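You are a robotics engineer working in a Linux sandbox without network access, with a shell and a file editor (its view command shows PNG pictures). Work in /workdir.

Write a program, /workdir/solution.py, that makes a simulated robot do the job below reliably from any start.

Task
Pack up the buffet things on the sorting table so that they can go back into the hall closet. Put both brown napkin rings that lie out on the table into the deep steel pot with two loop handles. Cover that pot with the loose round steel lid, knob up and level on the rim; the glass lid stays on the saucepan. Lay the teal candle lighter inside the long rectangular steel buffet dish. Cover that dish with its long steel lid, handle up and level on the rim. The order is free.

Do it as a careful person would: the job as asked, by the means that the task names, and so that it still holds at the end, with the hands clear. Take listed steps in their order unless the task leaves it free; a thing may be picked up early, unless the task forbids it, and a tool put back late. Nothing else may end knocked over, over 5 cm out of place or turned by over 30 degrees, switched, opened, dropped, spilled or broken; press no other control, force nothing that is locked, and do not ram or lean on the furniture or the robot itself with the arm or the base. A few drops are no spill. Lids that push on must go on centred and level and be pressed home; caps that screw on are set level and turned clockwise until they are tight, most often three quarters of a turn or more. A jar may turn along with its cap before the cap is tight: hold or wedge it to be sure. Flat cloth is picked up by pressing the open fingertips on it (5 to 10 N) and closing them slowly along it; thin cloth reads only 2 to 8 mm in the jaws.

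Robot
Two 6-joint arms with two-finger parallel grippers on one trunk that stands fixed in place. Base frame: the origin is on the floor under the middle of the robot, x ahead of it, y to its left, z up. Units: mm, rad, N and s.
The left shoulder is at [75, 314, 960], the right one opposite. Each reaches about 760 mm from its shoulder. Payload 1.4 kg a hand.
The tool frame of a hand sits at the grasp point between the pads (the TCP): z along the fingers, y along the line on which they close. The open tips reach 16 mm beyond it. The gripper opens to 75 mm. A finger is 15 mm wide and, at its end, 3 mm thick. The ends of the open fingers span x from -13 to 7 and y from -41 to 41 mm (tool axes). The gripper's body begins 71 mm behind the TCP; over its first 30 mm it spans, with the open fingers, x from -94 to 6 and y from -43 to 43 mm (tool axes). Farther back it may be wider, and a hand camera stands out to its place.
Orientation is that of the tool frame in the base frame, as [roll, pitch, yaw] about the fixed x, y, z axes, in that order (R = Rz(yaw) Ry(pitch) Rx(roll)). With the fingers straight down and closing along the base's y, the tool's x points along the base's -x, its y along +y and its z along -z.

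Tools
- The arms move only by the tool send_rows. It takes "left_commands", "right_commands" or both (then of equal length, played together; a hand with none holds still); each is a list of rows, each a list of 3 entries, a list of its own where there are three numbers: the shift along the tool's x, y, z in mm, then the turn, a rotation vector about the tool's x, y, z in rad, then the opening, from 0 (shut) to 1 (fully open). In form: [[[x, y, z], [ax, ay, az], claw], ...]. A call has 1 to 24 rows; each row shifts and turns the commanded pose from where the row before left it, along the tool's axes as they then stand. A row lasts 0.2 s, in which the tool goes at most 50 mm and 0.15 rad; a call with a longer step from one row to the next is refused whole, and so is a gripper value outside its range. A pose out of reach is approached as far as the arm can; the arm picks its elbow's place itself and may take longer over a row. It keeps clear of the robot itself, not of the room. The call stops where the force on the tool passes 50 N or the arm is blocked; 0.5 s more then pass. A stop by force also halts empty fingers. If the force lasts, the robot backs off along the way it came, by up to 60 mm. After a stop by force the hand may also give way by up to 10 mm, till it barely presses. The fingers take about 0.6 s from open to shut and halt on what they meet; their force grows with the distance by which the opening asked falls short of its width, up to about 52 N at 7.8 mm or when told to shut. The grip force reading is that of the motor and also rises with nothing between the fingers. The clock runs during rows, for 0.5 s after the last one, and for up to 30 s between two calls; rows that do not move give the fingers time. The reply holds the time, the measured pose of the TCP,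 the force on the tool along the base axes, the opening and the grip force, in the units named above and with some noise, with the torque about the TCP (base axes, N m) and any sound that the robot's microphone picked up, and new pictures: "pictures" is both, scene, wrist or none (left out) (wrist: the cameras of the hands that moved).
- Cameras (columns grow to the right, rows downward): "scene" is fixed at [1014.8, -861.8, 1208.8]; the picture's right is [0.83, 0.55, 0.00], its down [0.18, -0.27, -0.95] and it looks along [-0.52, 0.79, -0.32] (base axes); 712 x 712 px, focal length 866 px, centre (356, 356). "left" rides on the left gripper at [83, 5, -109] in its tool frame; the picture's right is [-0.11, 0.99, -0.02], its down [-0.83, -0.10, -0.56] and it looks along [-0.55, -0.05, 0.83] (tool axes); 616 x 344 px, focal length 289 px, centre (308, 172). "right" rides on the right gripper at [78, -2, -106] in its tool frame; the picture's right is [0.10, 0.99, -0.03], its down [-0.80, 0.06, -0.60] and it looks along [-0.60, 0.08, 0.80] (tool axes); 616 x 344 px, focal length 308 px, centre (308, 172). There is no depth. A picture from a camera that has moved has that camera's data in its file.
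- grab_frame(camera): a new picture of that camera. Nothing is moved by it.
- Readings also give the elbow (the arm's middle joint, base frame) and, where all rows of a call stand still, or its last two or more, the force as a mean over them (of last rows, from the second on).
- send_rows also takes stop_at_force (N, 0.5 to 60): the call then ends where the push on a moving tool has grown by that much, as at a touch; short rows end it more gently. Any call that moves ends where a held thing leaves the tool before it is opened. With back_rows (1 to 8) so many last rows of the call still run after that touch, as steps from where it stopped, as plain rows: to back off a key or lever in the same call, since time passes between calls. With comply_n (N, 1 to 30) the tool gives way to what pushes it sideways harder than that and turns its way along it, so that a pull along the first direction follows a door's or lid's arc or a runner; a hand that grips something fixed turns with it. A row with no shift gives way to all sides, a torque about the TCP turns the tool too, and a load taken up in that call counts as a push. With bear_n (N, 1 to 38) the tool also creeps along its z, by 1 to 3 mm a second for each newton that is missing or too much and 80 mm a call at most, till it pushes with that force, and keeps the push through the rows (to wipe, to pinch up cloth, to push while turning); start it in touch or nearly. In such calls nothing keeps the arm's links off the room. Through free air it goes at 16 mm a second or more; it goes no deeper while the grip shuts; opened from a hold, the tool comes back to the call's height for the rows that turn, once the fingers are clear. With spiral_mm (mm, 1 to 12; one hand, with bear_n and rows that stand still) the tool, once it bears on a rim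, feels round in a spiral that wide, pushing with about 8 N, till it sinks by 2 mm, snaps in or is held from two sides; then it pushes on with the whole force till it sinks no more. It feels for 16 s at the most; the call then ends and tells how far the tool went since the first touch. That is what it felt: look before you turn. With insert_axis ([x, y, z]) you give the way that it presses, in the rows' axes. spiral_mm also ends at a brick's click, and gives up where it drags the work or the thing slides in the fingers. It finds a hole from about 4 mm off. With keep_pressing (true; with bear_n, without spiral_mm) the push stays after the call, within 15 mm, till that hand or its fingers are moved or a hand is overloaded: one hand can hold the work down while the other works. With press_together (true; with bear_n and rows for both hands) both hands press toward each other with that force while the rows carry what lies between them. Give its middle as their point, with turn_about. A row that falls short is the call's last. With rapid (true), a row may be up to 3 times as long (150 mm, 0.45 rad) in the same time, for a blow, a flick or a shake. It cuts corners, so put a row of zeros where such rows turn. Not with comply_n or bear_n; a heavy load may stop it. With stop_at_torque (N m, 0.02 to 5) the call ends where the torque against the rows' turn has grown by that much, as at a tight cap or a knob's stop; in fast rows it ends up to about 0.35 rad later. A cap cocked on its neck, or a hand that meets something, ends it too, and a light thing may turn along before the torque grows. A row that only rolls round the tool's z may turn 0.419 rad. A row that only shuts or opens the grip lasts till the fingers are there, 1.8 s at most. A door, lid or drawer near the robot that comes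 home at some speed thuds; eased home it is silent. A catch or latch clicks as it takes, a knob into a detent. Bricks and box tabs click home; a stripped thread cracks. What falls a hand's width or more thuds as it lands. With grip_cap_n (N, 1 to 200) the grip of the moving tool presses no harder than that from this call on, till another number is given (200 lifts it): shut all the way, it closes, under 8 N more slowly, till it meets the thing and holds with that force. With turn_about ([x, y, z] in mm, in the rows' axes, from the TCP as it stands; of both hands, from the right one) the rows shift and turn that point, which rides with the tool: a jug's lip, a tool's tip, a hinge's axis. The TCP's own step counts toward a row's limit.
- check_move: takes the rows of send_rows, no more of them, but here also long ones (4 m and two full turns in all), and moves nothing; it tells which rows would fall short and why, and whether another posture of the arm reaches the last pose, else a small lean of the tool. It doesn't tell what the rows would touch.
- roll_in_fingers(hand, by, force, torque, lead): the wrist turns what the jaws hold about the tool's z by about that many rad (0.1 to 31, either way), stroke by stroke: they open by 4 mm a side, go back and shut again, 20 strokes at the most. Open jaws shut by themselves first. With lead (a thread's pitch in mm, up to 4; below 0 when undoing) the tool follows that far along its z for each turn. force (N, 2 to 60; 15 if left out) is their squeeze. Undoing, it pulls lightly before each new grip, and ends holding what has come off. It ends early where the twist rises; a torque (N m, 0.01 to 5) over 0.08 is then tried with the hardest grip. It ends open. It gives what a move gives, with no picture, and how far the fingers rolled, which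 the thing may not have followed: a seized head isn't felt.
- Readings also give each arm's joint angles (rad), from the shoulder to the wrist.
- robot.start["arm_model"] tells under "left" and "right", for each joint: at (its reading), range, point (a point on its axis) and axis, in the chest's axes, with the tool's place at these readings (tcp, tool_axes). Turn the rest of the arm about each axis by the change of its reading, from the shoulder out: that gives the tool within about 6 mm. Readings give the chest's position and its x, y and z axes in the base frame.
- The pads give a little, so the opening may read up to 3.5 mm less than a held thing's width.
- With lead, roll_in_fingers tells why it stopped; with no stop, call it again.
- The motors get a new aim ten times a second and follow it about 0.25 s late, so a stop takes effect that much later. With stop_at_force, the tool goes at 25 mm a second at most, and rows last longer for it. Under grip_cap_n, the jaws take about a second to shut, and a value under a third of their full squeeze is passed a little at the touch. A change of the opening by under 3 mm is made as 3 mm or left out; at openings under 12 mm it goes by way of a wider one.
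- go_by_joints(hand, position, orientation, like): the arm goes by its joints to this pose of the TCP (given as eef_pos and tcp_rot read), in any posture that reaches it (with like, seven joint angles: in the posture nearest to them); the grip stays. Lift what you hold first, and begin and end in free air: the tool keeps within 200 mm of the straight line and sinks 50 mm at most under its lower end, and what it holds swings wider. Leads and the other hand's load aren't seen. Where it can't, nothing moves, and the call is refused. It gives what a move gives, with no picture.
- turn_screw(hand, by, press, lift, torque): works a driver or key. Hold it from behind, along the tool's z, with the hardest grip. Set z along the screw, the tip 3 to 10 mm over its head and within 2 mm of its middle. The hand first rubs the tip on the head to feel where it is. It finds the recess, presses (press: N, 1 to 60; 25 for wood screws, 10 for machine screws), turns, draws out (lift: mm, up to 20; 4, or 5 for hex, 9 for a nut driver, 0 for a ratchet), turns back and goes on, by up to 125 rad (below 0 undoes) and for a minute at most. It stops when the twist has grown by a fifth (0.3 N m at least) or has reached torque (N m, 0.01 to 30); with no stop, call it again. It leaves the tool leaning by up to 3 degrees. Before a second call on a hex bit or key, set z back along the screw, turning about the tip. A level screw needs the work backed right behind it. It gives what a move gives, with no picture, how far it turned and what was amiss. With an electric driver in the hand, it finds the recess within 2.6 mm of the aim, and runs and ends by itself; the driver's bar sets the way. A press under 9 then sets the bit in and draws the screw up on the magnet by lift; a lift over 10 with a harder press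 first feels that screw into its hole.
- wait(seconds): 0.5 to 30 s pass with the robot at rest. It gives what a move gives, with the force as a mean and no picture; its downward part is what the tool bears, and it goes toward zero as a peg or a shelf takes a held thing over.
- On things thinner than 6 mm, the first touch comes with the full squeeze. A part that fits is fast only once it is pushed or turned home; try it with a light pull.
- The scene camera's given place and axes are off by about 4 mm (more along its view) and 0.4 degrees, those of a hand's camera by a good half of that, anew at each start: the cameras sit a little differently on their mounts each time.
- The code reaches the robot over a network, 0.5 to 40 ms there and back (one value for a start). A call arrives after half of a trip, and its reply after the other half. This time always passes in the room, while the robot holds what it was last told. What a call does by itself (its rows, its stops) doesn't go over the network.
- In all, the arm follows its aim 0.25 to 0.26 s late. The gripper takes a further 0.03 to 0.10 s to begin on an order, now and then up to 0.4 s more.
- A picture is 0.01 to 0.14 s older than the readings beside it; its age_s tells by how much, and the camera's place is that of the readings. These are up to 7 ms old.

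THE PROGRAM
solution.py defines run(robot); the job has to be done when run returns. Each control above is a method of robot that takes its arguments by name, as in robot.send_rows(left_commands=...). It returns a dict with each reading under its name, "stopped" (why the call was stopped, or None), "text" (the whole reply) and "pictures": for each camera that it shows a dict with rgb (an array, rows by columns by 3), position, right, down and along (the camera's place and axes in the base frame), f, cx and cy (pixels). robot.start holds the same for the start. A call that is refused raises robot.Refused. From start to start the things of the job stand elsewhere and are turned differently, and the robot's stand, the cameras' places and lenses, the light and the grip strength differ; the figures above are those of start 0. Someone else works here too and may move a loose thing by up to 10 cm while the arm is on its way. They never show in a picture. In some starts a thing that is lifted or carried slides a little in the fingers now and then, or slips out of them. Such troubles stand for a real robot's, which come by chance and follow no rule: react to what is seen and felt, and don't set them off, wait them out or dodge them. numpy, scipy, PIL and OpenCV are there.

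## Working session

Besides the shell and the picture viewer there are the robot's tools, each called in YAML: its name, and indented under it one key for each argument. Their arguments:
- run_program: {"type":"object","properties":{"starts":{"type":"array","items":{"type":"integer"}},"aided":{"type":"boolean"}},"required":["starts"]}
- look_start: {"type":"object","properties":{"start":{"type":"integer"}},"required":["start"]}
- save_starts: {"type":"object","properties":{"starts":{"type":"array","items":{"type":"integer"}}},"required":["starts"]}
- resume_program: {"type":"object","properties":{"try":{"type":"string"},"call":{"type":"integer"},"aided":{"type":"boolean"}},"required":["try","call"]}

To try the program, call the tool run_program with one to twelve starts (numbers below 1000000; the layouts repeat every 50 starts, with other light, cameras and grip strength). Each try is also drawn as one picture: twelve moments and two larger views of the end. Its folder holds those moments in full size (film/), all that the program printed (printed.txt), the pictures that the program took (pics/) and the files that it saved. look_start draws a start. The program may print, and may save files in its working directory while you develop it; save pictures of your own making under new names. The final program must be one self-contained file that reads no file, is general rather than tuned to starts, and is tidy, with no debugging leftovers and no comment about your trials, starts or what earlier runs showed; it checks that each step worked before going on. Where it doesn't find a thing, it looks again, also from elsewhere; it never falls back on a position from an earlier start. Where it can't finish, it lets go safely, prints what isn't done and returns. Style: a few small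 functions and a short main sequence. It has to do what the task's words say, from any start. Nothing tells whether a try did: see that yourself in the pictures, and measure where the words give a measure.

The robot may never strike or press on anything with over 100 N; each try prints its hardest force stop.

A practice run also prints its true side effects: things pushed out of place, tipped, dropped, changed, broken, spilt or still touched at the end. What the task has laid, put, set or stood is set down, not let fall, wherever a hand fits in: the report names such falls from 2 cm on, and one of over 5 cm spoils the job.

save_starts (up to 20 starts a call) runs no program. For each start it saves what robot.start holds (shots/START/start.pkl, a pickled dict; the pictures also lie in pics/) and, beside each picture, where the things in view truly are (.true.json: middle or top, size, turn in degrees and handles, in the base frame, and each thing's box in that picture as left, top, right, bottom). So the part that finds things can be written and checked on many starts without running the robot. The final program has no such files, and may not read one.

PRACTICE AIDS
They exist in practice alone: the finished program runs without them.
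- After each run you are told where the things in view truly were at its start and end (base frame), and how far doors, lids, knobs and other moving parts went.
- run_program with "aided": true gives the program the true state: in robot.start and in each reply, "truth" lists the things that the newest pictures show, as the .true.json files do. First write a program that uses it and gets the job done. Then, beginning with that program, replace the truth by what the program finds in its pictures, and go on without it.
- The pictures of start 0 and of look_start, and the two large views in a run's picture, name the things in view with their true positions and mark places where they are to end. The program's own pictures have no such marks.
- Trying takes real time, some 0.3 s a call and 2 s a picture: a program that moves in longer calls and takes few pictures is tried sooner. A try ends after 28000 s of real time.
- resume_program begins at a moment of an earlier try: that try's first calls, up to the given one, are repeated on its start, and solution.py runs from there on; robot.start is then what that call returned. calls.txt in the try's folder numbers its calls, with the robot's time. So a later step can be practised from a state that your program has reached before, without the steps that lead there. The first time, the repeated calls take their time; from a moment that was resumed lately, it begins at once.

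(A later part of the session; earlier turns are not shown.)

```bash
cd /workdir && ls && wc -l src/*.py dev/*.py && cat dev/build.sh && cat src/p1.py
```

```text
dev
pics
runs
shots
solution.py
src
src_v1
start0
  180 src/p1.py
  331 src/p2.py
  262 src/p3.py
  219 src/p4.py
   44 dev/base.py
   48 dev/calib.py
    8 dev/cheat.py
   23 dev/dims.py
   47 dev/e_lid.py
  113 dev/efit.py
   20 dev/errm.py
   44 dev/ex1.py
   29 dev/ex2.py
   19 dev/ex3.py
   13 dev/hand.py
   12 dev/kin.py
   70 dev/logger.py
   15 dev/mont.py
   20 dev/ov.py
    9 dev/ov2.py
   21 dev/t1.py
   23 dev/t2.py
   18 dev/t3.py
   43 dev/t4.py
   13 dev/tab.py
   12 dev/tr.py
   22 dev/tv.py
   32 dev/v.py
   12 dev/z.py
 1722 total
cd /workdir; cat src/p1.py src/p2.py src/p3.py src/p4.py dev/logger.py > solution.py; python -c "import ast;ast.parse(open('solution.py').read())"
"""Packs the buffet things: rings into the pot, lighter into the dish, a lid on each.

The things are found by matching their outlines in the pictures. One Kalman filter holds their
poses together with the errors of the joints and cameras. Grips and paths are searched for reach
and clearance, and every step is checked by sight. Units: mm and rad; poses are 4x4 matrices.
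"""
import copy
from dataclasses import dataclass

import cv2
import numpy as np
from numpy.linalg import inv, norm
from scipy.spatial.transform import Rotation

DEG = np.pi / 180
RNG = np.random.default_rng(0)


# ---------------------------------------------------------------- geometry

def rigid(x=0, y=0, z=0, rx=0, ry=0, rz=0):
    """The pose with this shift and rotation vector; arrays give a stack of poses."""
    v = np.stack(np.broadcast_arrays(x, y, z, rx, ry, rz), -1).astype(float)
    pose = np.zeros(v.shape[:-1] + (4, 4))
    turn = Rotation.from_rotvec(v[..., 3:].reshape(-1, 3)).as_matrix()
    pose[..., :3, :3] = turn.reshape(v.shape[:-1] + (3, 3))
    pose[..., :3, 3], pose[..., 3, 3] = v[..., :3], 1
    return pose


def between(a, b):
    """Shift and rotation vector that lead from pose a to pose b, in the axes of a."""
    step = inv(a) @ b
    turn = Rotation.from_matrix(step[..., :3, :3].reshape(-1, 3, 3)).as_rotvec()
    return np.concatenate([step[..., :3, 3], turn.reshape(step.shape[:-2] + (3,))], -1)


def turned(pose, vectors):
    return vectors @ np.swapaxes(pose[..., :3, :3], -1, -2)


def placed(pose, points):
    return turned(pose, points) + pose[..., None, :3, 3]


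def unit(v):
    return v / (np.sqrt((v * v).sum(-1, keepdims=True)) + 1e-9)


def heading(pose):
    return np.arctan2(pose[..., 1, 0], pose[..., 0, 0])


def grid(xs, ys, zs):
    return np.stack(np.meshgrid(xs, ys, zs), -1).reshape(-1, 3).astype(float)


# ---------------------------------------------------------------- the robot's build

SIDE = {"left": 1, "right": -1}
ROOT = {hand: np.array([60.0, 300.0 * side, 960.0]) for hand, side in SIDE.items()}
FLANGE_TO_TOOL = rigid(ry=np.pi) @ rigid(44, 0, 166.3)
UPPER_ARM, FOREARM, FOREARM_BEND = 264, np.hypot(245, 60), np.arctan2(60, 245)
JOINT_RANGE = np.array([[-2.5, -1.53, 0.03, -1.53, -1.53, -2.05], [2.5, 2.05, 3.05, 1.53, 1.53, 2.05]])
OPEN = 75.0


def forward(hand, joints):
    swing, shoulder, elbow, pitch, tilt, roll = np.moveaxis(joints, -1, 0)
    return (rigid(*ROOT[hand], rz=swing) @ rigid(20, ry=shoulder) @ rigid(z=UPPER_ARM, ry=elbow - np.pi / 2)
            @ rigid(245, 0, 60, ry=pitch - np.pi / 2) @ rigid(z=-74, rx=tilt) @ rigid(rz=roll) @ FLANGE_TO_TOOL)


def inverse(hand, pose):
    """Joint angles for tool poses, and how much reach is to spare (about mm, below 0 if none)."""
    flange = pose @ inv(FLANGE_TO_TOOL)
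    x, y, z = np.moveaxis(flange[..., :3, 3] - ROOT[hand], -1, 0)
    swing = np.arctan2(y, x)
    m = rigid(rz=-swing) @ flange
    pitch, tilt = np.arctan2(m[..., 0, 2], m[..., 2, 2]), -np.arcsin(m[..., 1, 2].clip(-1, 1))
    roll = np.arctan2(m[..., 1, 0], m[..., 1, 1])
    out, up = np.hypot(x, y) - 20 + 74 * np.sin(pitch), z + 74 * np.cos(pitch)
    span = np.hypot(out, up)
    fold = np.arccos(((span ** 2 - UPPER_ARM ** 2 - FOREARM ** 2) / (2 * UPPER_ARM * FOREARM)).clip(-1, 1))
    shoulder = np.arctan2(out, up) - np.arctan2(FOREARM * np.sin(fold), UPPER_ARM + FOREARM * np.cos(fold))
    elbow = fold + FOREARM_BEND
    joints = np.stack([swing, shoulder, elbow, pitch + np.pi - shoulder - elbow, tilt, roll], -1)
    to_stop = np.minimum(joints - JOINT_RANGE[0], JOINT_RANGE[1] - joints).min(-1)
    return joints, np.minimum(UPPER_ARM + FOREARM - span, 100 * (to_stop - 0.05))


def hand_parts(opening):
    """Points on the convex parts of a hand, in its tool frame: fingers, body, wrist and camera."""
    sections = [(16, -5, 3), (6, -15, 5), (-8, -28, 8), (-20, -41, 13), (-33, -57, 21),
                (-46, -92, 27), (-66, -92, 27)]
    fingers = [np.vstack([grid(np.linspace(front, 7, 3), side * (opening / 2 + np.array([0, thick])), z)
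                          for z, front, thick in sections]) for side in (1, -1)]
    body = grid(np.linspace(-94, 6, 5), [-43, 0, 43], [-62, -82])
    wrist = grid([-74, -44, -14], [-30, 30], [-82, -260])
    camera = np.vstack([grid(np.arange(10, 80, 8), 0, -113), grid([78, 90, 102], [-20, 20], [-105, -130])])
    return fingers + [body, wrist, camera]


# ---------------------------------------------------------------- the things' shapes

def loop(a, b, r, z, n, bulge=0, at=(0, 0)):
    """Edge points (place, direction, bulge) at distance r round a level rectangle of half sides a, b."""
    angles = np.linspace(0, np.pi / 2, 90) + np.arange(4)[:, None] * np.pi / 2
    corners = np.array([[a, b], [-a, b], [-a, -b], [a, -b]])[:, None]
    line = (corners + r * np.stack([np.cos(angles), np.sin(angles)], -1)).reshape(-1, 2)
    way = np.r_[0, np.cumsum(norm(np.roll(line, -1, 0) - line, axis=1))]
    x, y, angle = (np.interp((np.arange(n) + 0.5) / n * way[-1], way, v) for v in
                   (np.r_[line[:, 0], line[0, 0]], np.r_[line[:, 1], line[0, 1]], np.r_[angles.ravel(), 2 * np.pi]))
    return np.stack(np.broadcast_arrays(x + at[0], y + at[1], z, -np.sin(angle), np.cos(angle), 0, bulge), -1)


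def rod(start, end, radius, n):
    """Edge points on both flanks of a cylinder."""
    along = unit(np.subtract(end, start))
    return np.array([[*p, *(sign * along), radius] for sign in (1, -1) for p in np.linspace(start, end, n)])


@dataclass
class Shape:
    """A kind of thing, in a frame at the middle of its foot."""
    edges: np.ndarray   # see loop and rod
    face: np.ndarray    # points that show its colour
    colour: str
    solids: list        # (x, y, a, b, inner r, outer r, top): upright walls round rectangles
    size_doubt: float = 0.005
    roughness: float = 0.4

    def __post_init__(self):
        self.foot = np.vstack([loop(a, b, r, 0, int(4 + (a + b + r) / 8), at=(x, y))[:, :3]
                               for x, y, a, b, _, r, _ in self.solids])
        self.foot = self.foot[self.distance(self.foot + [0, 0, 1], filled=True) > -1]

    def distance(self, points, filled=False):
        """How far points lie outside the shape, or outside its filled ground plan; below 0 inside."""
        px, py, pz = np.moveaxis(points, -1, 0)
        gaps = []
        for x, y, a, b, inner, outer, top in self.solids:
            r = np.sqrt((abs(px - x) - a).clip(0) ** 2 + (abs(py - y) - b).clip(0) ** 2)
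            gaps.append(r - outer if filled else np.maximum.reduce([inner - r, r - outer, pz - top, -pz - 3]))
        return np.minimum.reduce(gaps)


FULL = -99
RING = Shape(
    np.vstack([loop(0, 0, 22.5, 27, 16), loop(0, 0, 22, 0.5, 16), rod((0, 0, 6), (0, 0, 22), 23.2, 3)]),
    np.vstack([loop(0, 0, 19, 23, 8), loop(0, 0, 19, 10, 8)])[:, :3], "brown",
    [(0, 0, 0, 0, 19, 23.5, 28)], size_doubt=0.05, roughness=0.8)
POT = Shape(
    np.vstack([loop(0, 0, 83, 121, 36), loop(0, 0, 75.5, 121.5, 36), rod((0, 0, 20), (0, 0, 95), 76, 5)]
              + [rod((s * 108, -15, 108), (s * 108, 15, 108), 4, 3) for s in (1, -1)]
              + [rod((s * 86, y, 108), (s * 98, y, 108), 4, 2) for s in (1, -1) for y in (28.5, -28.5)]),
    loop(0, 0, 62, 121, 16)[:, :3], "steel",
    [(0, 0, 0, 0, 74, 82, 122), (0, 0, 0, 0, FULL, 74, 3)] + [(s * 96, 0, 12, 28, FULL, 5, 112) for s in (1, -1)])
POT_LID = Shape(
    np.vstack([loop(0, 0, 83, 4.7, 48), loop(0, 0, 10.5, 45, 14, bulge=6)]),
    loop(0, 0, 70, 8, 16)[:, :3], "steel",
    [(0, 0, 0, 0, FULL, 83, 6), (0, 0, 0, 0, FULL, 50, 14), (0, 0, 0, 0, FULL, 16.5, 52)])
DISH = Shape(
    np.vstack([loop(117.5, 43.2, 45, 64, 64), loop(117.5, 43.2, 31.5, 64, 48), loop(119.7, 44.8, 18.5, 2, 32)]),
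    loop(117, 43, 25, 64, 16)[:, :3], "steel",
    [(0, 0, 117.5, 43, 29, 45, 64), (0, 0, 117.5, 43, 22, 30, 30), (0, 0, 117.5, 43, FULL, 22, 3)])
DISH_LID = Shape(
    np.vstack([loop(117, 42.7, 45.5, 1, 72), rod((-38, 0, 70), (38, 0, 70), 4.5, 6)]
              + [rod((x, 0, 48), (x, 0, 60), 4.5, 2) for x in (50, -50)]),
    loop(100, 30, 10, 42, 16)[:, :3], "steel",
    [(0, 0, 117, 43, FULL, 45, 2), (0, 0, 117, 43, FULL, 28, 22), (0, 0, 117, 43, FULL, 12, 42),
     (0, 0, 50, 0, FULL, 5, 75)])
LIGHTER = Shape(
    np.vstack([loop(42, 3, 0.5, 10, 28, bulge=9), rod((60, 3, 9), (174, 3, 9), 4, 8),
               rod((-42.5, 5, 10), (-42.5, -5, 10), 9, 3)[:3]]),
    grid([-38, -28, -18, -8, 2, 12], [-3, 3], 16), "teal",
    [(0, 0, 47, 8, FULL, 4, 20), (115, 3, 60, 0, FULL, 4, 13), (25, -26, 22, 10, FULL, 3, 13)], roughness=2.5)
SHAPES = {"pot": POT, "pot lid": POT_LID, "ring 1": RING, "ring 2": RING,
          "dish": DISH, "dish lid": DISH_LID, "lighter": LIGHTER}
CONTAINER = {"ring 1": "pot", "ring 2": "pot", "lighter": "dish", "dish lid": "dish", "pot lid": "pot"}
```

```bash
cd /workdir && cat src/p2.py
```

```text
# ---------------------------------------------------------------- matching shapes in a picture

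class Picture:
    """A picture made ready for matching. Poses here are in the camera's frame."""
    DIRECTIONS = 12

    def __init__(self, camera, data, scale=1):
        self.camera, self.f = camera, scale * data["f"]
        self.centre = scale * np.array([data["cx"], data["cy"]])
        self.pose = np.eye(4)
        self.pose[:3] = np.column_stack([data[key] for key in ("right", "down", "along", "position")])
        rgb = cv2.resize(np.asarray(data["rgb"], np.float32), None, None, scale, scale, cv2.INTER_AREA)
        self.rgb = cv2.GaussianBlur(rgb, (0, 0), 0.8)
        self.size = np.array(self.rgb.shape[1::-1])
        self.tones = self.rgb @ np.float32([[0.33, 0.33, 0.33], [1.5, 0, -1.5], [2, -2, 0]]).T
        self.light = cv2.GaussianBlur(self.tones[..., 0], (0, 0), 3) + 20
        self.clear = np.pad(np.ones(self.size[::-1] - 6, np.uint8), 3)
        self.edges, self.colours = self.edge_maps(), self.colour_maps()
        self.half = Picture(camera, data, 0.5) if scale == 1 else None

    def edge_maps(self):
        """Per direction, how surely an edge runs at a pixel: sharp, and spread for searching."""
        gx, gy = (cv2.Sobel(self.tones, -1, *d) / (8 * self.light[..., None]) for d in ((1, 0), (0, 1)))
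        xx, xy, yy = ((a * b).sum(2) for a, b in ((gx, gx), (gx, gy), (gy, gy)))
        total = xx + yy + 1e-9
        strength = total / (total + 0.018 ** 2) * np.sqrt(total / cv2.dilate(total, np.ones((3, 3))))
        angles = np.arange(self.DIRECTIONS) * np.pi / self.DIRECTIONS
        sharp = [(strength * ((c * c * xx + 2 * c * s * xy + s * s * yy) / total) ** 4).astype(np.float32)
                 for c, s in zip(np.cos(angles), np.sin(angles))]
        return np.array(sharp), np.array([cv2.blur(cv2.dilate(m, np.ones((5, 5))), (5, 5)) for m in sharp])

    def colour_maps(self):
        """How much each pixel looks like steel, a ring or the lighter, judged against the table's wood."""
        log = np.log(self.rgb + 4)
        tint = np.dstack([log.mean(2), log[..., 0] - log[..., 2], log[..., 0] - log[..., 1]])
        warm = tint[(tint[..., 1] > 0.2) & (tint[..., 1] < 1.3)]
        warmth = warm[:, 0] + np.log(warm[:, 1])
        wood = np.median(warm[warmth >= np.quantile(warmth, 0.6)], 0) if len(warm) else 0
        bright, yellow, red = np.moveaxis(tint - wood, 2, 0)
        return {"steel": np.interp(yellow, [-0.2, -0.06], [1, 0]) * (red > -0.5),
                "brown": np.interp(bright, [-0.6, -0.25], [1, 0]) * np.interp(red + 0.3 * yellow, [-0.1, 0.02], [0, 1]),
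                "teal": np.interp(red, [-0.6, -0.35], [1, 0])}

    def pixels(self, points):
        return points[..., :2] / points[..., 2:].clip(1) * self.f + self.centre

    def cells(self, points):
        u = self.pixels(points).clip(0, self.size - 1).astype(int)
        return u[..., 1], u[..., 0]

    def cover(self, points):
        """Leaves out what lies behind a convex body."""
        if points[:, 2].min() > 20:
            outline = cv2.convexHull(self.pixels(points).astype(np.int32))
            cv2.fillConvexPoly(self.clear, outline, 0)
            cv2.polylines(self.clear, [outline], True, 0, 7)

    def outline(self, edges, pose):
        """Where edge points appear, and the normals of the outline there."""
        points = placed(pose, edges[:, :3])
        normals = unit(np.cross(points, turned(pose, edges[:, 3:6])))
        return points + normals * edges[:, 6:], normals

    def edge_fit(self, edges, poses, spread=0, hidden_weight=0.05):
        """How well the picture's edges bear out each pose, from 0 to 1."""
        points, normals = self.outline(edges, poses)
        bins = np.rint(np.arctan2(normals[..., 1], normals[..., 0]) / np.pi * self.DIRECTIONS).astype(int)
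        cells = self.cells(points)
        seen, found = self.clear[cells], self.edges[spread][(bins % self.DIRECTIONS, *cells)]
        return (found * seen).mean(-1) / (hidden_weight + (1 - hidden_weight) * seen.mean(-1))

    def colour_fit(self, shape, poses):
        """How well the picture's colours bear out each pose, from 0.25 to 1."""
        cells = self.cells(placed(poses, shape.face))
        seen = self.clear[cells]
        return 1 - 0.75 * ((1 - self.colours[shape.colour][cells]) * seen).sum(-1) / (seen.sum(-1) + 0.1)

    def trust(self, shape, pose):
        """How far an edge fit at this pose counts, going by the colour and by how much shows."""
        shown = self.clear[self.cells(placed(pose, shape.edges[:, :3]))].mean()
        return self.colour_fit(shape, pose) * (0.6 + 0.4 * shown)

    def edge_offsets(self, pixels, normals, reach):
        """How far along its normal the likeliest edge lies from each pixel, and whether there is one."""
        steps = np.arange(-reach - 1, reach + 1.01, 0.25)
        at = (pixels[:, None] + normals[:, None] * steps[:, None] - 0.5).astype(np.float32)
        tones, light = (cv2.remap(m, at, None, cv2.INTER_LINEAR, borderMode=cv2.BORDER_REPLICATE)
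                        for m in (self.tones, self.light))
        slope = norm(tones[:, 6:] - tones[:, :-6], axis=2) / light[:, 3:-3]
        inner, steps = slope[:, 1:-1], steps[4:-4]
        peaks = (inner >= slope[:, 2:]) & (inner > slope[:, :-2])
        worth = peaks * inner / (inner + 0.15) * np.exp(-(steps / reach) ** 2)
        return steps[worth.argmax(1)], worth.max(1) > 0.13

    def align(self, edges, expected, doubt, pose, reaches):
        """Draws a pose onto the picture's edges. Returns it with the information gained."""
        nudges, prior, information = rigid(*np.eye(6) * 1e-4), inv(doubt), np.zeros((6, 6))
        for reach in reaches:
            points, normals = self.outline(edges, pose)
            pixels, normals = self.pixels(points), unit(normals[:, :2])
            offsets, found = self.edge_offsets(pixels, normals, reach)
            weights = found * self.clear[self.cells(points)] / (1 + (3 * offsets / reach) ** 2) / 1.5
            slopes = ((self.pixels(self.outline(edges, pose @ nudges)[0]) - pixels) * normals).sum(2) / 1e-4
            information = slopes * weights @ slopes.T
            pull = slopes * weights @ offsets - prior @ between(expected, pose)
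            pose = pose @ rigid(*np.linalg.solve(information + prior, pull))
        return pose, information

    def candidates(self, shape, edges, poses, count):
        """Indices of the poses that fit best and differ from each other."""
        chunks = np.array_split(poses.astype(np.float32), len(poses) // 4000 + 1)
        scores = np.concatenate([self.edge_fit(edges.astype(np.float32), chunk, 1, 0.3) * self.colour_fit(shape, chunk)
                                 for chunk in chunks])
        order = np.argsort(-scores)[:60 * count]
        marks, chosen = np.sort(self.pixels(placed(poses[order], edges[:, :3])), axis=1), []
        while len(order) and len(chosen) < count:
            chosen.append(order[0])
            apart = norm(marks - marks[0], axis=2).mean(1) > 3
            order, marks = order[apart], marks[apart]
        return chosen

    def match(self, shape, edges, expected, doubt):
        """The best fit near an expected pose: edge fit, pose and information."""
        slips = RNG.standard_normal((1500, 6)) * RNG.uniform(0, 1.6, (1500, 1))
        poses = expected @ rigid(*np.linalg.cholesky(doubt) @ slips.T)
        starts = [expected, *poses[self.candidates(shape, edges, poses, 3)]]
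        fits = [self.align(edges, expected, doubt, start, (6, 4, 3, 2, 2)) for start in starts]
        return max(((self.edge_fit(edges, fit[0]), *fit) for fit in fits), key=lambda fit: fit[0])


# ---------------------------------------------------------------- what the robot believes

JOINT_ERROR = np.array([1, 1.5, 1.5, 2, 2, 3.5]) * DEG
JOINT_PLAY = np.array([0.2, 0.25, 0.3, 0.4, 0.4, 0.5]) * DEG
CAMERA_ERROR = np.array([3, 3, 6, 0.4 * DEG, 0.4 * DEG, 0.4 * DEG])
MATCH_ERROR = np.array([1, 1, 1, 0.5 * DEG, 0.5 * DEG, 0.3 * DEG])
LYING = np.array([20, 20, 0.5, 0.1 * DEG, 0.1 * DEG, 8 * DEG])
SURE = 0.45     # the least edge fit of a thing that is there
LIKELY = 0.5    # the least score of a find
FAR = 40


@dataclass
class Find:
    """A thing that a picture seems to show."""
    score: float
    name: str
    picture: Picture
    seeming: np.ndarray     # its pose in the camera's frame
    guess: np.ndarray       # a pose that gives its height and tilt
    spread: np.ndarray


class World:
    """A Kalman filter over the things' poses, the table's height and the robot's own errors."""

    def __init__(self):
        spreads = {"table": [12], "scene camera": CAMERA_ERROR}
        for hand in SIDE:
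            spreads |= {hand: JOINT_ERROR, hand + " play": JOINT_PLAY, hand + " camera": 0.55 * CAMERA_ERROR}
        for name, shape in SHAPES.items():
            spreads |= {name: LYING, name + " size": [shape.size_doubt]}
        ends = np.cumsum([len(s) for s in spreads.values()])
        self.slot = {key: slice(end - len(s), end) for (key, s), end in zip(spreads.items(), ends)}
        self.state = np.zeros(ends[-1])
        self.doubt = np.diag(np.concatenate(list(spreads.values())) ** 2)
        self.things = {}    # name: (the table, hand or thing that carries it, pose on that)
        self.lost = set(SHAPES)
        self.joints, self.opening = {}, {}

    def read(self, reply):
        """Takes the arms' readings; the farther a joint has gone, the less is known of its play."""
        for hand in SIDE:
            turn = Rotation.from_euler("xyz", reply[hand + "_tcp_rot"]).as_rotvec()
            joints = inverse(hand, rigid(*reply[hand + "_eef_pos"], *turn))[0]
            gone = norm(joints - self.joints.get(hand, joints))
            self.forget(hand + " play", JOINT_PLAY, keep=np.exp(-gone))
            self.joints[hand], self.opening[hand] = joints, reply[hand + "_opening"]

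    def forget(self, key, spread, keep=0.0):
        slot = self.slot[key]
        self.state[slot] *= keep
        self.doubt[slot] *= keep
        self.doubt[:, slot] *= keep
        self.doubt[slot, slot] += (1 - keep ** 2) * np.diag(np.square(spread))

    def put(self, name, carrier, pose, spread):
        """From now on the thing is thought to be at about this pose and to go with its carrier."""
        self.things[name] = carrier, inv(self.pose(carrier)) @ pose
        self.forget(name, spread)
        self.lost.discard(name)

    def known(self, *carriers):
        """The things whose place is known; if carriers are given, those on them."""
        return [name for name, (carrier, _) in self.things.items()
                if not {name, carrier} & self.lost and (carrier in carriers or not carriers)]

    def posture(self, hand, state=None):
        """The true joint angles of an arm."""
        state = self.state if state is None else state
        return self.joints[hand] + state[..., self.slot[hand]] + state[..., self.slot[hand + " play"]]

    def pose(self, key, state=None):
        """The true pose of the table, a hand's tool or a thing."""
        own = (self.state if state is None else state).T[self.slot[key]]
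        if key == "table":
            return rigid(z=800 + own[0])
        if key in SIDE:
            return forward(key, self.posture(key, state))
        carrier, pose = self.things[key]
        return self.pose(carrier, state) @ pose @ rigid(*own)

    def camera(self, picture, state=None):
        hand, pose = picture.camera, picture.pose
        if hand in SIDE:
            pose = forward(hand, picture.joints + self.posture(hand, state) - self.joints[hand]) @ pose
        return pose @ rigid(*(self.state if state is None else state).T[self.slot[picture.camera + " camera"]])

    def predict(self, picture, name):
        """Where the thing's nominal shape should seem to be, the slopes of that, and its covariance."""
        states = self.state + 1e-4 * np.eye(len(self.state) + 1, len(self.state))
        poses = inv(self.camera(picture, states)) @ self.pose(name, states)
        poses[:, :3, 3] /= 1 + states[:, self.slot[name + " size"]]
        slopes = between(poses[-1], poses[:-1]).T / 1e-4
        return poses[-1], slopes, slopes @ self.doubt @ slopes.T + np.diag((SHAPES[name].roughness * MATCH_ERROR) ** 2)

    def gap(self, points, but=()):
        """How far points lie from the known things, up to FAR."""
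        gaps = np.full(points.shape[:-1], FAR, np.float32)
        x, y, z = np.moveaxis(points, -1, 0).astype(np.float32, order="C")
        for name in set(self.known()) - set(but):
            pose, shape = self.pose(name), SHAPES[name]
            outline = placed(pose, np.vstack([shape.foot, shape.edges[:, :3]])).astype(np.float32)
            low, high = outline.min(0) - FAR, outline.max(0) + FAR
            near = np.nonzero((x > low[0]) & (x < high[0]) & (y > low[1]) & (y < high[1]) & (z < high[2]))
            gaps[near] = np.minimum(gaps[near], shape.distance(placed(inv(pose), points[near])))
        return gaps

    def has_room(self, name):
        """Whether a thing lies clear of the others."""
        foot = placed(self.pose(name), np.vstack([SHAPES[name].foot * share + [0, 0, 6] for share in (0.3, 0.8)]))
        for other in set(self.known()) - {name, *self.known(name)}:
            local = placed(inv(self.pose(other)), foot)
            inside = SHAPES[other].distance(local, filled=CONTAINER.get(name) != other) < 0
            if (inside & (local[:, 2] < 12)).any():
                return False
        return True

    def picture(self, camera, data):
        """A picture with the hands left out; a hand camera's pose is kept in the tool's frame."""
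        picture = Picture(camera, data)
        if camera in SIDE:
            picture.joints = self.joints[camera]
            picture.pose = inv(forward(camera, picture.joints)) @ picture.pose
        for hand in SIDE:
            for part in hand_parts(self.opening[hand]):
                for version in (picture, picture.half):
                    version.cover(placed(inv(self.camera(picture)) @ self.pose(hand), part))
        return picture

    def unhidden(self, picture, name):
        """The thing's edge points that no thing hides."""
        shape, pose, camera = SHAPES[name], self.pose(name), self.camera(picture)
        points = placed(camera, picture.outline(shape.edges, inv(camera) @ pose)[0])
        samples = points[:, None] + unit(camera[:3, 3] - points)[:, None] * np.arange(4, 260, 4)[:, None]
        own = shape.distance(placed(inv(pose), samples)).min(1) + 2.5 * (shape.edges[:, 6] > 0)
        return shape.edges[np.minimum(self.gap(samples, but=[name]).min(1), own) > 0]

    def observe(self, picture, name, learn=True):
        """Looks for a thing where it should be: how well it fits, and its pose. None if out of sight."""
        shape, edges = SHAPES[name], self.unhidden(picture, name)
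        expected, slopes, doubt = self.predict(picture, name)
        if picture.clear[picture.cells(placed(expected, edges[:, :3]))].sum() < max(0.2 * len(shape.edges), 15):
            return None, None
        fit, pose, information = (picture.half if expected[2, 3] < 200 else picture).match(shape, edges, expected, doubt)
        step = between(expected, pose)
        if shape.colour == "teal":
            fit *= min(1, 2 * picture.colour_fit(shape, pose))
        TRACE("observe", self, picture, name, edges, expected, pose, fit, step @ inv(doubt) @ step, learn)  #DEV
        fit *= step @ inv(doubt) @ step < 30
        if learn and fit >= SURE:
            gain = self.doubt @ slopes.T @ inv(doubt)
            self.state += gain @ step
            self.doubt -= gain @ (doubt - inv(inv(doubt) + information)) @ gain.T
        return fit, pose

    def accept(self, find):
        """Puts a thing where a find shows it, and tells whether there is room for it."""
        camera, guess = self.camera(find.picture), self.pose("table") @ find.guess
        ray = turned(camera, find.seeming[:3, 3])
        place = camera[:3, 3] + ray * (guess[2, 3] - camera[2, 3]) / ray[2]
        pose = rigid(*place, rz=heading(camera @ find.seeming @ inv(guess))) @ rigid(*-guess[:3, 3]) @ guess
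        self.put(find.name, "table", pose, find.spread)
        return self.has_room(find.name)

    def discover(self, picture, name, guesses, spread, count):
        """The best finds of a thing among guessed poses on the table."""
        shape, table = SHAPES[name], self.pose("table")
        pixels = picture.pixels(placed(inv(self.camera(picture)) @ table, guesses[:, :3, 3]))
        guesses = guesses[((pixels > 0) & (pixels < picture.size)).all(1)]
        states = RNG.multivariate_normal(self.state, self.doubt, 200, method="eigh")
        views = inv(self.camera(picture, states)) @ self.pose("table", states)
        seeming = views[np.arange(len(guesses)) % 200] @ guesses
        coarse = picture.half if shape.colour == "steel" else picture
        trial, finds, spins = copy.deepcopy(self), [], rigid(rz=np.arange(0, 360, 6) * DEG)
        for i in coarse.candidates(shape, shape.edges[::2], seeming, count) if len(guesses) else []:
            find = Find(1, name, picture, seeming[i], guesses[i], spread)
            for _ in range(2):
                trial.accept(find)
                fit, pose = trial.observe(picture, name, learn=False)
                if not fit or fit < 0.3:
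                    break
                find.score = fit * picture.trust(shape, pose)
                find.seeming = pose @ spins[picture.edge_fit(shape.edges, pose @ spins, 0, 0.3).argmax()]
            else:
                finds += [find] if trial.accept(find) else []
        return finds

    def has_moved(self, picture, name, score):
        """If the thing shows better somewhere near than it scores in its place, it is put there."""
        spread = np.array([[45], [45], [0], [0], [0], [0.15]])
        guesses = inv(self.pose("table")) @ self.pose(name) @ rigid(*RNG.uniform(-2.5, 2.5, (6, 8000)) * spread)
        best = max(self.discover(picture, name, guesses, LYING, 3), key=lambda find: find.score, default=None)
        if not best or best.score < max(LIKELY, score + 0.07):
            return False
        points = SHAPES[name].edges[:, :3]
        old, new = (picture.pixels(placed(pose, points)) for pose in (self.predict(picture, name)[0], best.seeming))
        TRACE("better", picture.camera, name, round(score, 2), round(best.score, 2), norm(old[:, None] - new, axis=2).min(1).max())  #DEV
        return norm(old[:, None] - new, axis=2).min(1).max() > 8 and self.accept(best)
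```

```bash
cd /workdir && cat src/p3.py
```

```text
# ---------------------------------------------------------------- planning

def leaning(sideways, forwards):
    """A tool that points down, but for these leans in degrees."""
    return rigid(rx=sideways * DEG) @ rigid(ry=np.pi - forwards * DEG)


@dataclass
class Handling:
    """How a thing is put away. Grips and seats turn choices from -1 to 1 into poses."""
    width: float        # between the pads
    grips: callable     # the tool on the thing
    seats: callable     # the thing on its container


BY_THE_WALL = Handling(
    6,
    lambda u: (rigid(rz=np.pi * u[0]) @ rigid(6 * u[2], 21 * np.sign(u[1]), 18)
               @ leaning(6 * u[3], 20 + 22 * u[4]) @ rigid(2, 0, -8)),
    lambda u: (rigid(48 * u[1], 48 * u[2], 3 + 9 * np.hypot(u[3], u[4]) + 6 * u[5].clip(0), rz=np.pi * u[0])
               @ rigid(rx=0.38 * u[3], ry=0.38 * u[4])))
HANDLING = {
    "ring 1": BY_THE_WALL,
    "ring 2": BY_THE_WALL,
    "lighter": Handling(
        22,
        lambda u: (rigid(np.where(u[1] < 0.5, -24, 72) + 6 * u[2], 3 * (u[1] >= 0.5), 10, rz=np.pi * (u[0] > 0))
                   @ leaning(20 * u[3], 15 + 27 * u[4]) @ rigid(0, 0, -9)),
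        lambda u: rigid(np.where(u[0] > 0, 63, -63) + 12 * u[2], 35 * u[1], 3, rz=np.pi * (u[0] > 0) + 0.2 * u[3])),
    "dish lid": Handling(
        10,
        lambda u: rigid(4 * u[2], 0, 70, rz=np.pi * (u[0] > 0)) @ leaning(20 * u[3], 15 + 27 * u[4]) @ rigid(6, 0, -2),
        lambda u: rigid(z=65, rz=np.pi * (u[0] > 0))),
    "pot lid": Handling(
        33,
        lambda u: rigid(z=45, rz=np.pi * u[0]) @ leaning(4 * u[3], 20 + 22 * u[4]) @ rigid(5, 0, -3),
        lambda u: rigid(z=122, rz=np.pi * u[0])),
}
SLACK = 32      # how much wider than a thing the fingers open
REST = np.array([0, -0.2, 1.6, 1.4, 0, 0])
WATCHING = np.array([0, -0.3, 1.7, 1.12, 0, 0])
LINE_OF_SIGHT = np.linspace([20, 0, -27], [82, 0, -108], 12)


def search(cost, count, size):
    """The choices that cost least, and that cost: the best of random ones are bred."""
    tries = RNG.uniform(-1, 1, (4 * size, count))
    for spread in (0.3, 0.2, 0.12, 0.07, 0.04, 0.02, 0):
        costs = cost(tries.T)
        best = tries[np.argsort(costs)[:size // 12]]
        tries = np.vstack([best, RNG.normal(best.repeat(11, 0), spread).clip(-1, 1)])
    return best[0], costs.min()


class Planner:
    """Weighs poses by reach and clearance. The way from the robot to each thing is taken as free."""

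    def __init__(self, world):
        self.world, self.unknown = world, np.ones((200, 200), np.uint8)
        self.note_free(grid([-300, 380], [-700, 700], 0))

    @staticmethod
    def cells(points):
        return (points[..., :2] / 10 + 100).clip(0, 199).astype(np.int32)

    def note_free(self, points):
        way = np.vstack([points, grid(0, [-600, 600], 0)])
        cv2.fillConvexPoly(self.unknown, cv2.convexHull(self.cells(way)), 0)
        self.astray = 10 * cv2.distanceTransform(self.unknown, cv2.DIST_L2, 5)

    def crowding(self, points, but=()):
        """The cost of sets of points for coming near the things, the table and unknown ground."""
        height = points[..., 2] - self.world.pose("table")[2, 3]
        column, row = np.moveaxis(self.cells(points), -1, 0)
        from_unknown = np.maximum(35 - self.astray[row, column] / 4, height - 230).clip(8)
        gaps = (self.world.gap(points, but), height + 10, from_unknown)
        return sum(np.exp((10 - gap.min(-1).clip(-20)) / 4) for gap in gaps)

    def strain(self, hand, poses, opening, but=()):
        """The cost of tool poses for lack of reach and of room."""
        spare = inverse(hand, poses)[1]
        return ((12 - spare).clip(0) / 5) ** 2 + self.crowding(placed(poses, np.vstack(hand_parts(opening))), but)

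    def cramping(self, name, seats):
        """The cost of seats inside a container; a ring keeps away from the other, or leaves it room."""
        world, cost = self.world, 0
        if "ring" in name:
            others = [other for other in world.known("pot") if other != name]
            avoided, wanted = (others[0], 62) if others else ("pot", 44)
            cost = ((wanted - norm(seats[:, :2, 3] - world.pose(avoided)[:2, 3], axis=1)).clip(0) / 4) ** 2
        return cost + 0.5 * self.crowding(placed(rigid(z=20) @ seats, SHAPES[name].foot), [name])

    def transfer(self, hand, name):
        """The best grip (unless the thing is held already) and seat."""
        world, handling, held = self.world, HANDLING[name], name in self.world.known(hand)
        thing, container, tool = (world.pose(key) for key in (name, CONTAINER[name], hand))

        def grips(u):
            return inv(thing) @ tool if held else handling.grips(u[6:])

        def cost(u):
            seats = container @ handling.seats(u)
            total = 0.3 * (u[[3, 4, 5, 8, 9, 10]] ** 2).sum(0) + (0 if "lid" in name else self.cramping(name, seats))
            for height, weight in ((0, 1), (30, 0.5)):
                total += weight * self.strain(hand, rigid(z=height) @ seats @ grips(u), handling.width + 8, [name])
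                if not held:
                    tools = rigid(z=height) @ thing @ grips(u)
                    total += weight * self.strain(hand, tools, handling.width + SLACK, [name] * (name == "lighter"))
                    total += weight * self.crowding(placed(tools, LINE_OF_SIGHT), [name])
            return total

        u, least = search(cost, 11, 360 if held else 1200)
        TRACE("transfer", name, round(least, 1))  #DEV
        return grips(u), handling.seats(u)

    def route(self, hand, goal, opening):
        """Postures along a clear way to a posture, by two points in between."""
        world, start, load = self.world, self.world.posture(hand), self.world.known(hand)
        body = hand_parts(opening) + [placed(inv(world.pose(hand)) @ world.pose(name), SHAPES[name].foot) for name in load]
        body = np.vstack(body).astype(np.float32)

        def ways(u):
            corners, lack = [np.tile(start, (u.shape[1], 1))], 0
            for share, (along, x, y, z, lean) in ((0.2, u[:5]), (0.8, u[5:])):
                pose = forward(hand, start + (goal - start) * (share + 0.35 * along[:, None]).clip(0, 1))
                detour = rigid(170 * x * abs(x), 80 * y * abs(y), 170 * z * abs(z))
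                joints, spare = inverse(hand, detour @ pose @ rigid(ry=0.3 * lean * abs(lean)))
                corners, lack = corners + [joints], lack + ((6 - spare).clip(0) / 3) ** 2 + 0.1 * lean ** 2
            return np.concatenate([np.linspace(a, b, 9)[1:] for a, b in zip(corners, corners[1:] + [goal])]), lack

        def cost(u):
            joints, lack = ways(u)
            points = placed(forward(hand, np.insert(joints, 0, start, 0)).astype(np.float32), body)
            steps = norm(np.diff(points[:, :, ::30], axis=0), axis=3).mean(2)
            return lack + (steps * 0.002 + (0.3 + steps / 25) * self.crowding(points[1:], load)).sum(0)

        u, least = search(cost, 10, 120)
        TRACE("route", hand, round(least, 1))  #DEV
        return ways(u[:, None])[0][:, 0]

    def viewpoint(self, picture, points):
        """A posture, high over the things, from which the picture's camera sees the points well."""
        hand, world = picture.camera, self.world

        def postures(u):
            return [0, 0.4, 1.2, 0.9, 0, 0] + u.T * [0.9, 0.8, 0.8, 0.55, 0.6, 1.8]

        def cost(u):
            poses = forward(hand, postures(u))
            eyes = poses @ picture.pose
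            rays = eyes[:, None, :3, 3] - points
            samples = points[:, None] + unit(rays)[:, :, None] * np.arange(40, 170, 7)[:, None]
            seen = inner[picture.cells(placed(inv(eyes), points))] * (world.gap(samples).min(2) > 0)
            middle, too_low = rays.mean(1), (world.pose("table")[2, 3] + 200 - poses[:, 2, 3]).clip(0)
            return (self.strain(hand, rigid(z=-30) @ poses, OPEN) + too_low - 10 * seen.mean(1) - 3 * unit(middle)[:, 2]
                    + ((norm(middle, axis=1) - 300) / 150) ** 2 + 0.2 * ((postures(u) - REST) ** 2).sum(1))

        inner = cv2.erode(picture.clear, np.ones((25, 25)))
        return postures(search(cost, 6, 120)[0])


# ---------------------------------------------------------------- acting

class Mishap(Exception):
    """A step didn't go as planned."""


class Moved(Mishap):
    """A thing was seen in a new place."""


class Worker:
    """Moves the hands and takes pictures, and keeps the world's state in step with them."""
    FRICTION = np.array([0.22, 0.55, 0.35, 0.28, 0.35, 0.32]) * DEG

    def __init__(self, robot):
        self.robot, self.world = robot, World()
        self.world.read(robot.start)
        self.planner = Planner(self.world)
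        self.aim, self.lead, self.claw = dict(self.world.joints), dict.fromkeys(SIDE, 0), dict.fromkeys(SIDE, OPEN)
        self.open_views = {hand: self.world.picture(hand, robot.start["pictures"][hand]) for hand in SIDE}
        self.taken_from = None

    def send(self, hand, aims):
        """Commands these joint angles, a row for each; raises at a stop or if the load is gone."""
        poses = forward(hand, np.array([self.aim[hand], *aims]))
        rows = [[row[:3], row[3:], self.claw[hand] / OPEN] for row in between(poses[:-1], poses[1:]).tolist()]
        for first in range(0, len(rows), 24):
            reply = self.robot.send_rows(**{hand + "_commands": rows[first:first + 24]})
            self.world.read(reply)
            self.aim[hand] = self.world.joints[hand] if reply["stopped"] else aims[first:first + 24][-1]
            TRACE("sent", self, hand, reply, first + 24 >= len(rows))  #DEV
            for name in self.world.known(hand):
                if self.world.opening[hand] < 2 or "left the tool" in (reply["stopped"] or ""):
                    self.world.lost.add(name)
                    raise Mishap(f"the {name} is not between the fingers")
            if reply["stopped"]:
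                raise Mishap(reply["stopped"])

    def follow(self, hand, way, stride):
        """Goes through true postures by stride mm a row; the aim leads by what friction takes."""
        way = np.array([self.world.posture(hand), *way])
        steps = between(forward(hand, way[:-1]), forward(hand, way[1:]))
        gone = np.r_[0, np.maximum(norm(steps[:, :3], axis=1), 320 * norm(steps[:, 3:], axis=1)).cumsum()]
        paces = np.r_[0, 0.3, 0.6, np.ones(int(gone[-1] / stride)), 0.5, 0.2].cumsum()
        way = np.array([np.interp(paces / paces[-1] * gone[-1], gone, angles) for angles in way.T]).T
        aims = [self.aim[hand]]
        for step in np.diff(way, axis=0):
            lead = (self.lead[hand] + (2 * step).clip(-0.007, 0.007)).clip(-self.FRICTION, self.FRICTION)
            aims.append(aims[-1] + step + lead - self.lead[hand])
            self.lead[hand] = lead
        self.send(hand, aims[1:])
        TRACE("  miss", np.round(self.world.pose(hand)[:3, 3] - forward(hand, way[-1])[:3, 3], 1), np.round((self.world.posture(hand) - way[-1]) / DEG, 1), "of %.0f" % gone[-1])  #DEV

    def travel(self, hand, goal, stride=36, short_by=0):
        """Goes round what is in the way to a true posture, or to short_by mm before it."""
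        if norm(goal - self.world.posture(hand)) > 0.03:
            way = self.planner.route(hand, goal, self.claw[hand] or self.world.opening[hand])
            places = forward(hand, way)[:, :3, 3]
            to_go = np.maximum.accumulate(norm(places - places[-1], axis=1)[::-1])[::-1]
            if to_go[0] >= short_by:
                self.follow(hand, way[to_go >= short_by], stride)

    def reach(self, hand, pose, within=np.inf, stride=9):
        """Goes straight to a true pose nearby, and again if the soft joints end too far off."""
        for _ in range(3):
            self.follow(hand, [inverse(hand, pose)[0]], stride)
            if norm((self.world.pose(hand) - pose)[:3, 3] * [1, 1, 0.5]) < within:
                break

    def rise(self, hand, height):
        self.reach(hand, rigid(z=height) @ self.world.pose(hand), within=8)

    def set_claw(self, hand, opening):
        self.claw[hand] = opening
        self.send(hand, [self.aim[hand]] * 3)

    def picture(self, camera):
        return self.world.picture(camera, self.robot.grab_frame(camera=camera)["pictures"][camera])

    def look(self, cameras, *needed):
        """Measures the needed things and checks their neighbours; raises if one has moved or is gone."""
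        world, seen, missing = self.world, set(), set()
        lying = [name for name in world.known("table") if norm((world.pose(name) - world.pose(needed[0]))[:2, 3]) < 280]
        for picture in map(self.picture, cameras):
            for name in dict.fromkeys([*needed, *lying]):
                fit, pose = world.observe(picture, name, learn=name in needed)
                if fit is None:
                    continue
                if name in lying and fit < 0.72 and world.has_moved(picture, name, fit * picture.trust(SHAPES[name], pose)):
                    world.observe(picture, name)
                    raise Moved(f"the {name} has moved")
                if fit >= SURE:
                    seen.add(name)
                elif picture.camera in SIDE:
                    missing.add(name)
        TRACE("look", self, {name: name in seen for name in needed})  #DEV
        for name in missing.intersection(needed) - seen - set(world.known(*SIDE)):
            raise Mishap(f"the {name} is not where it was")
        return seen
```

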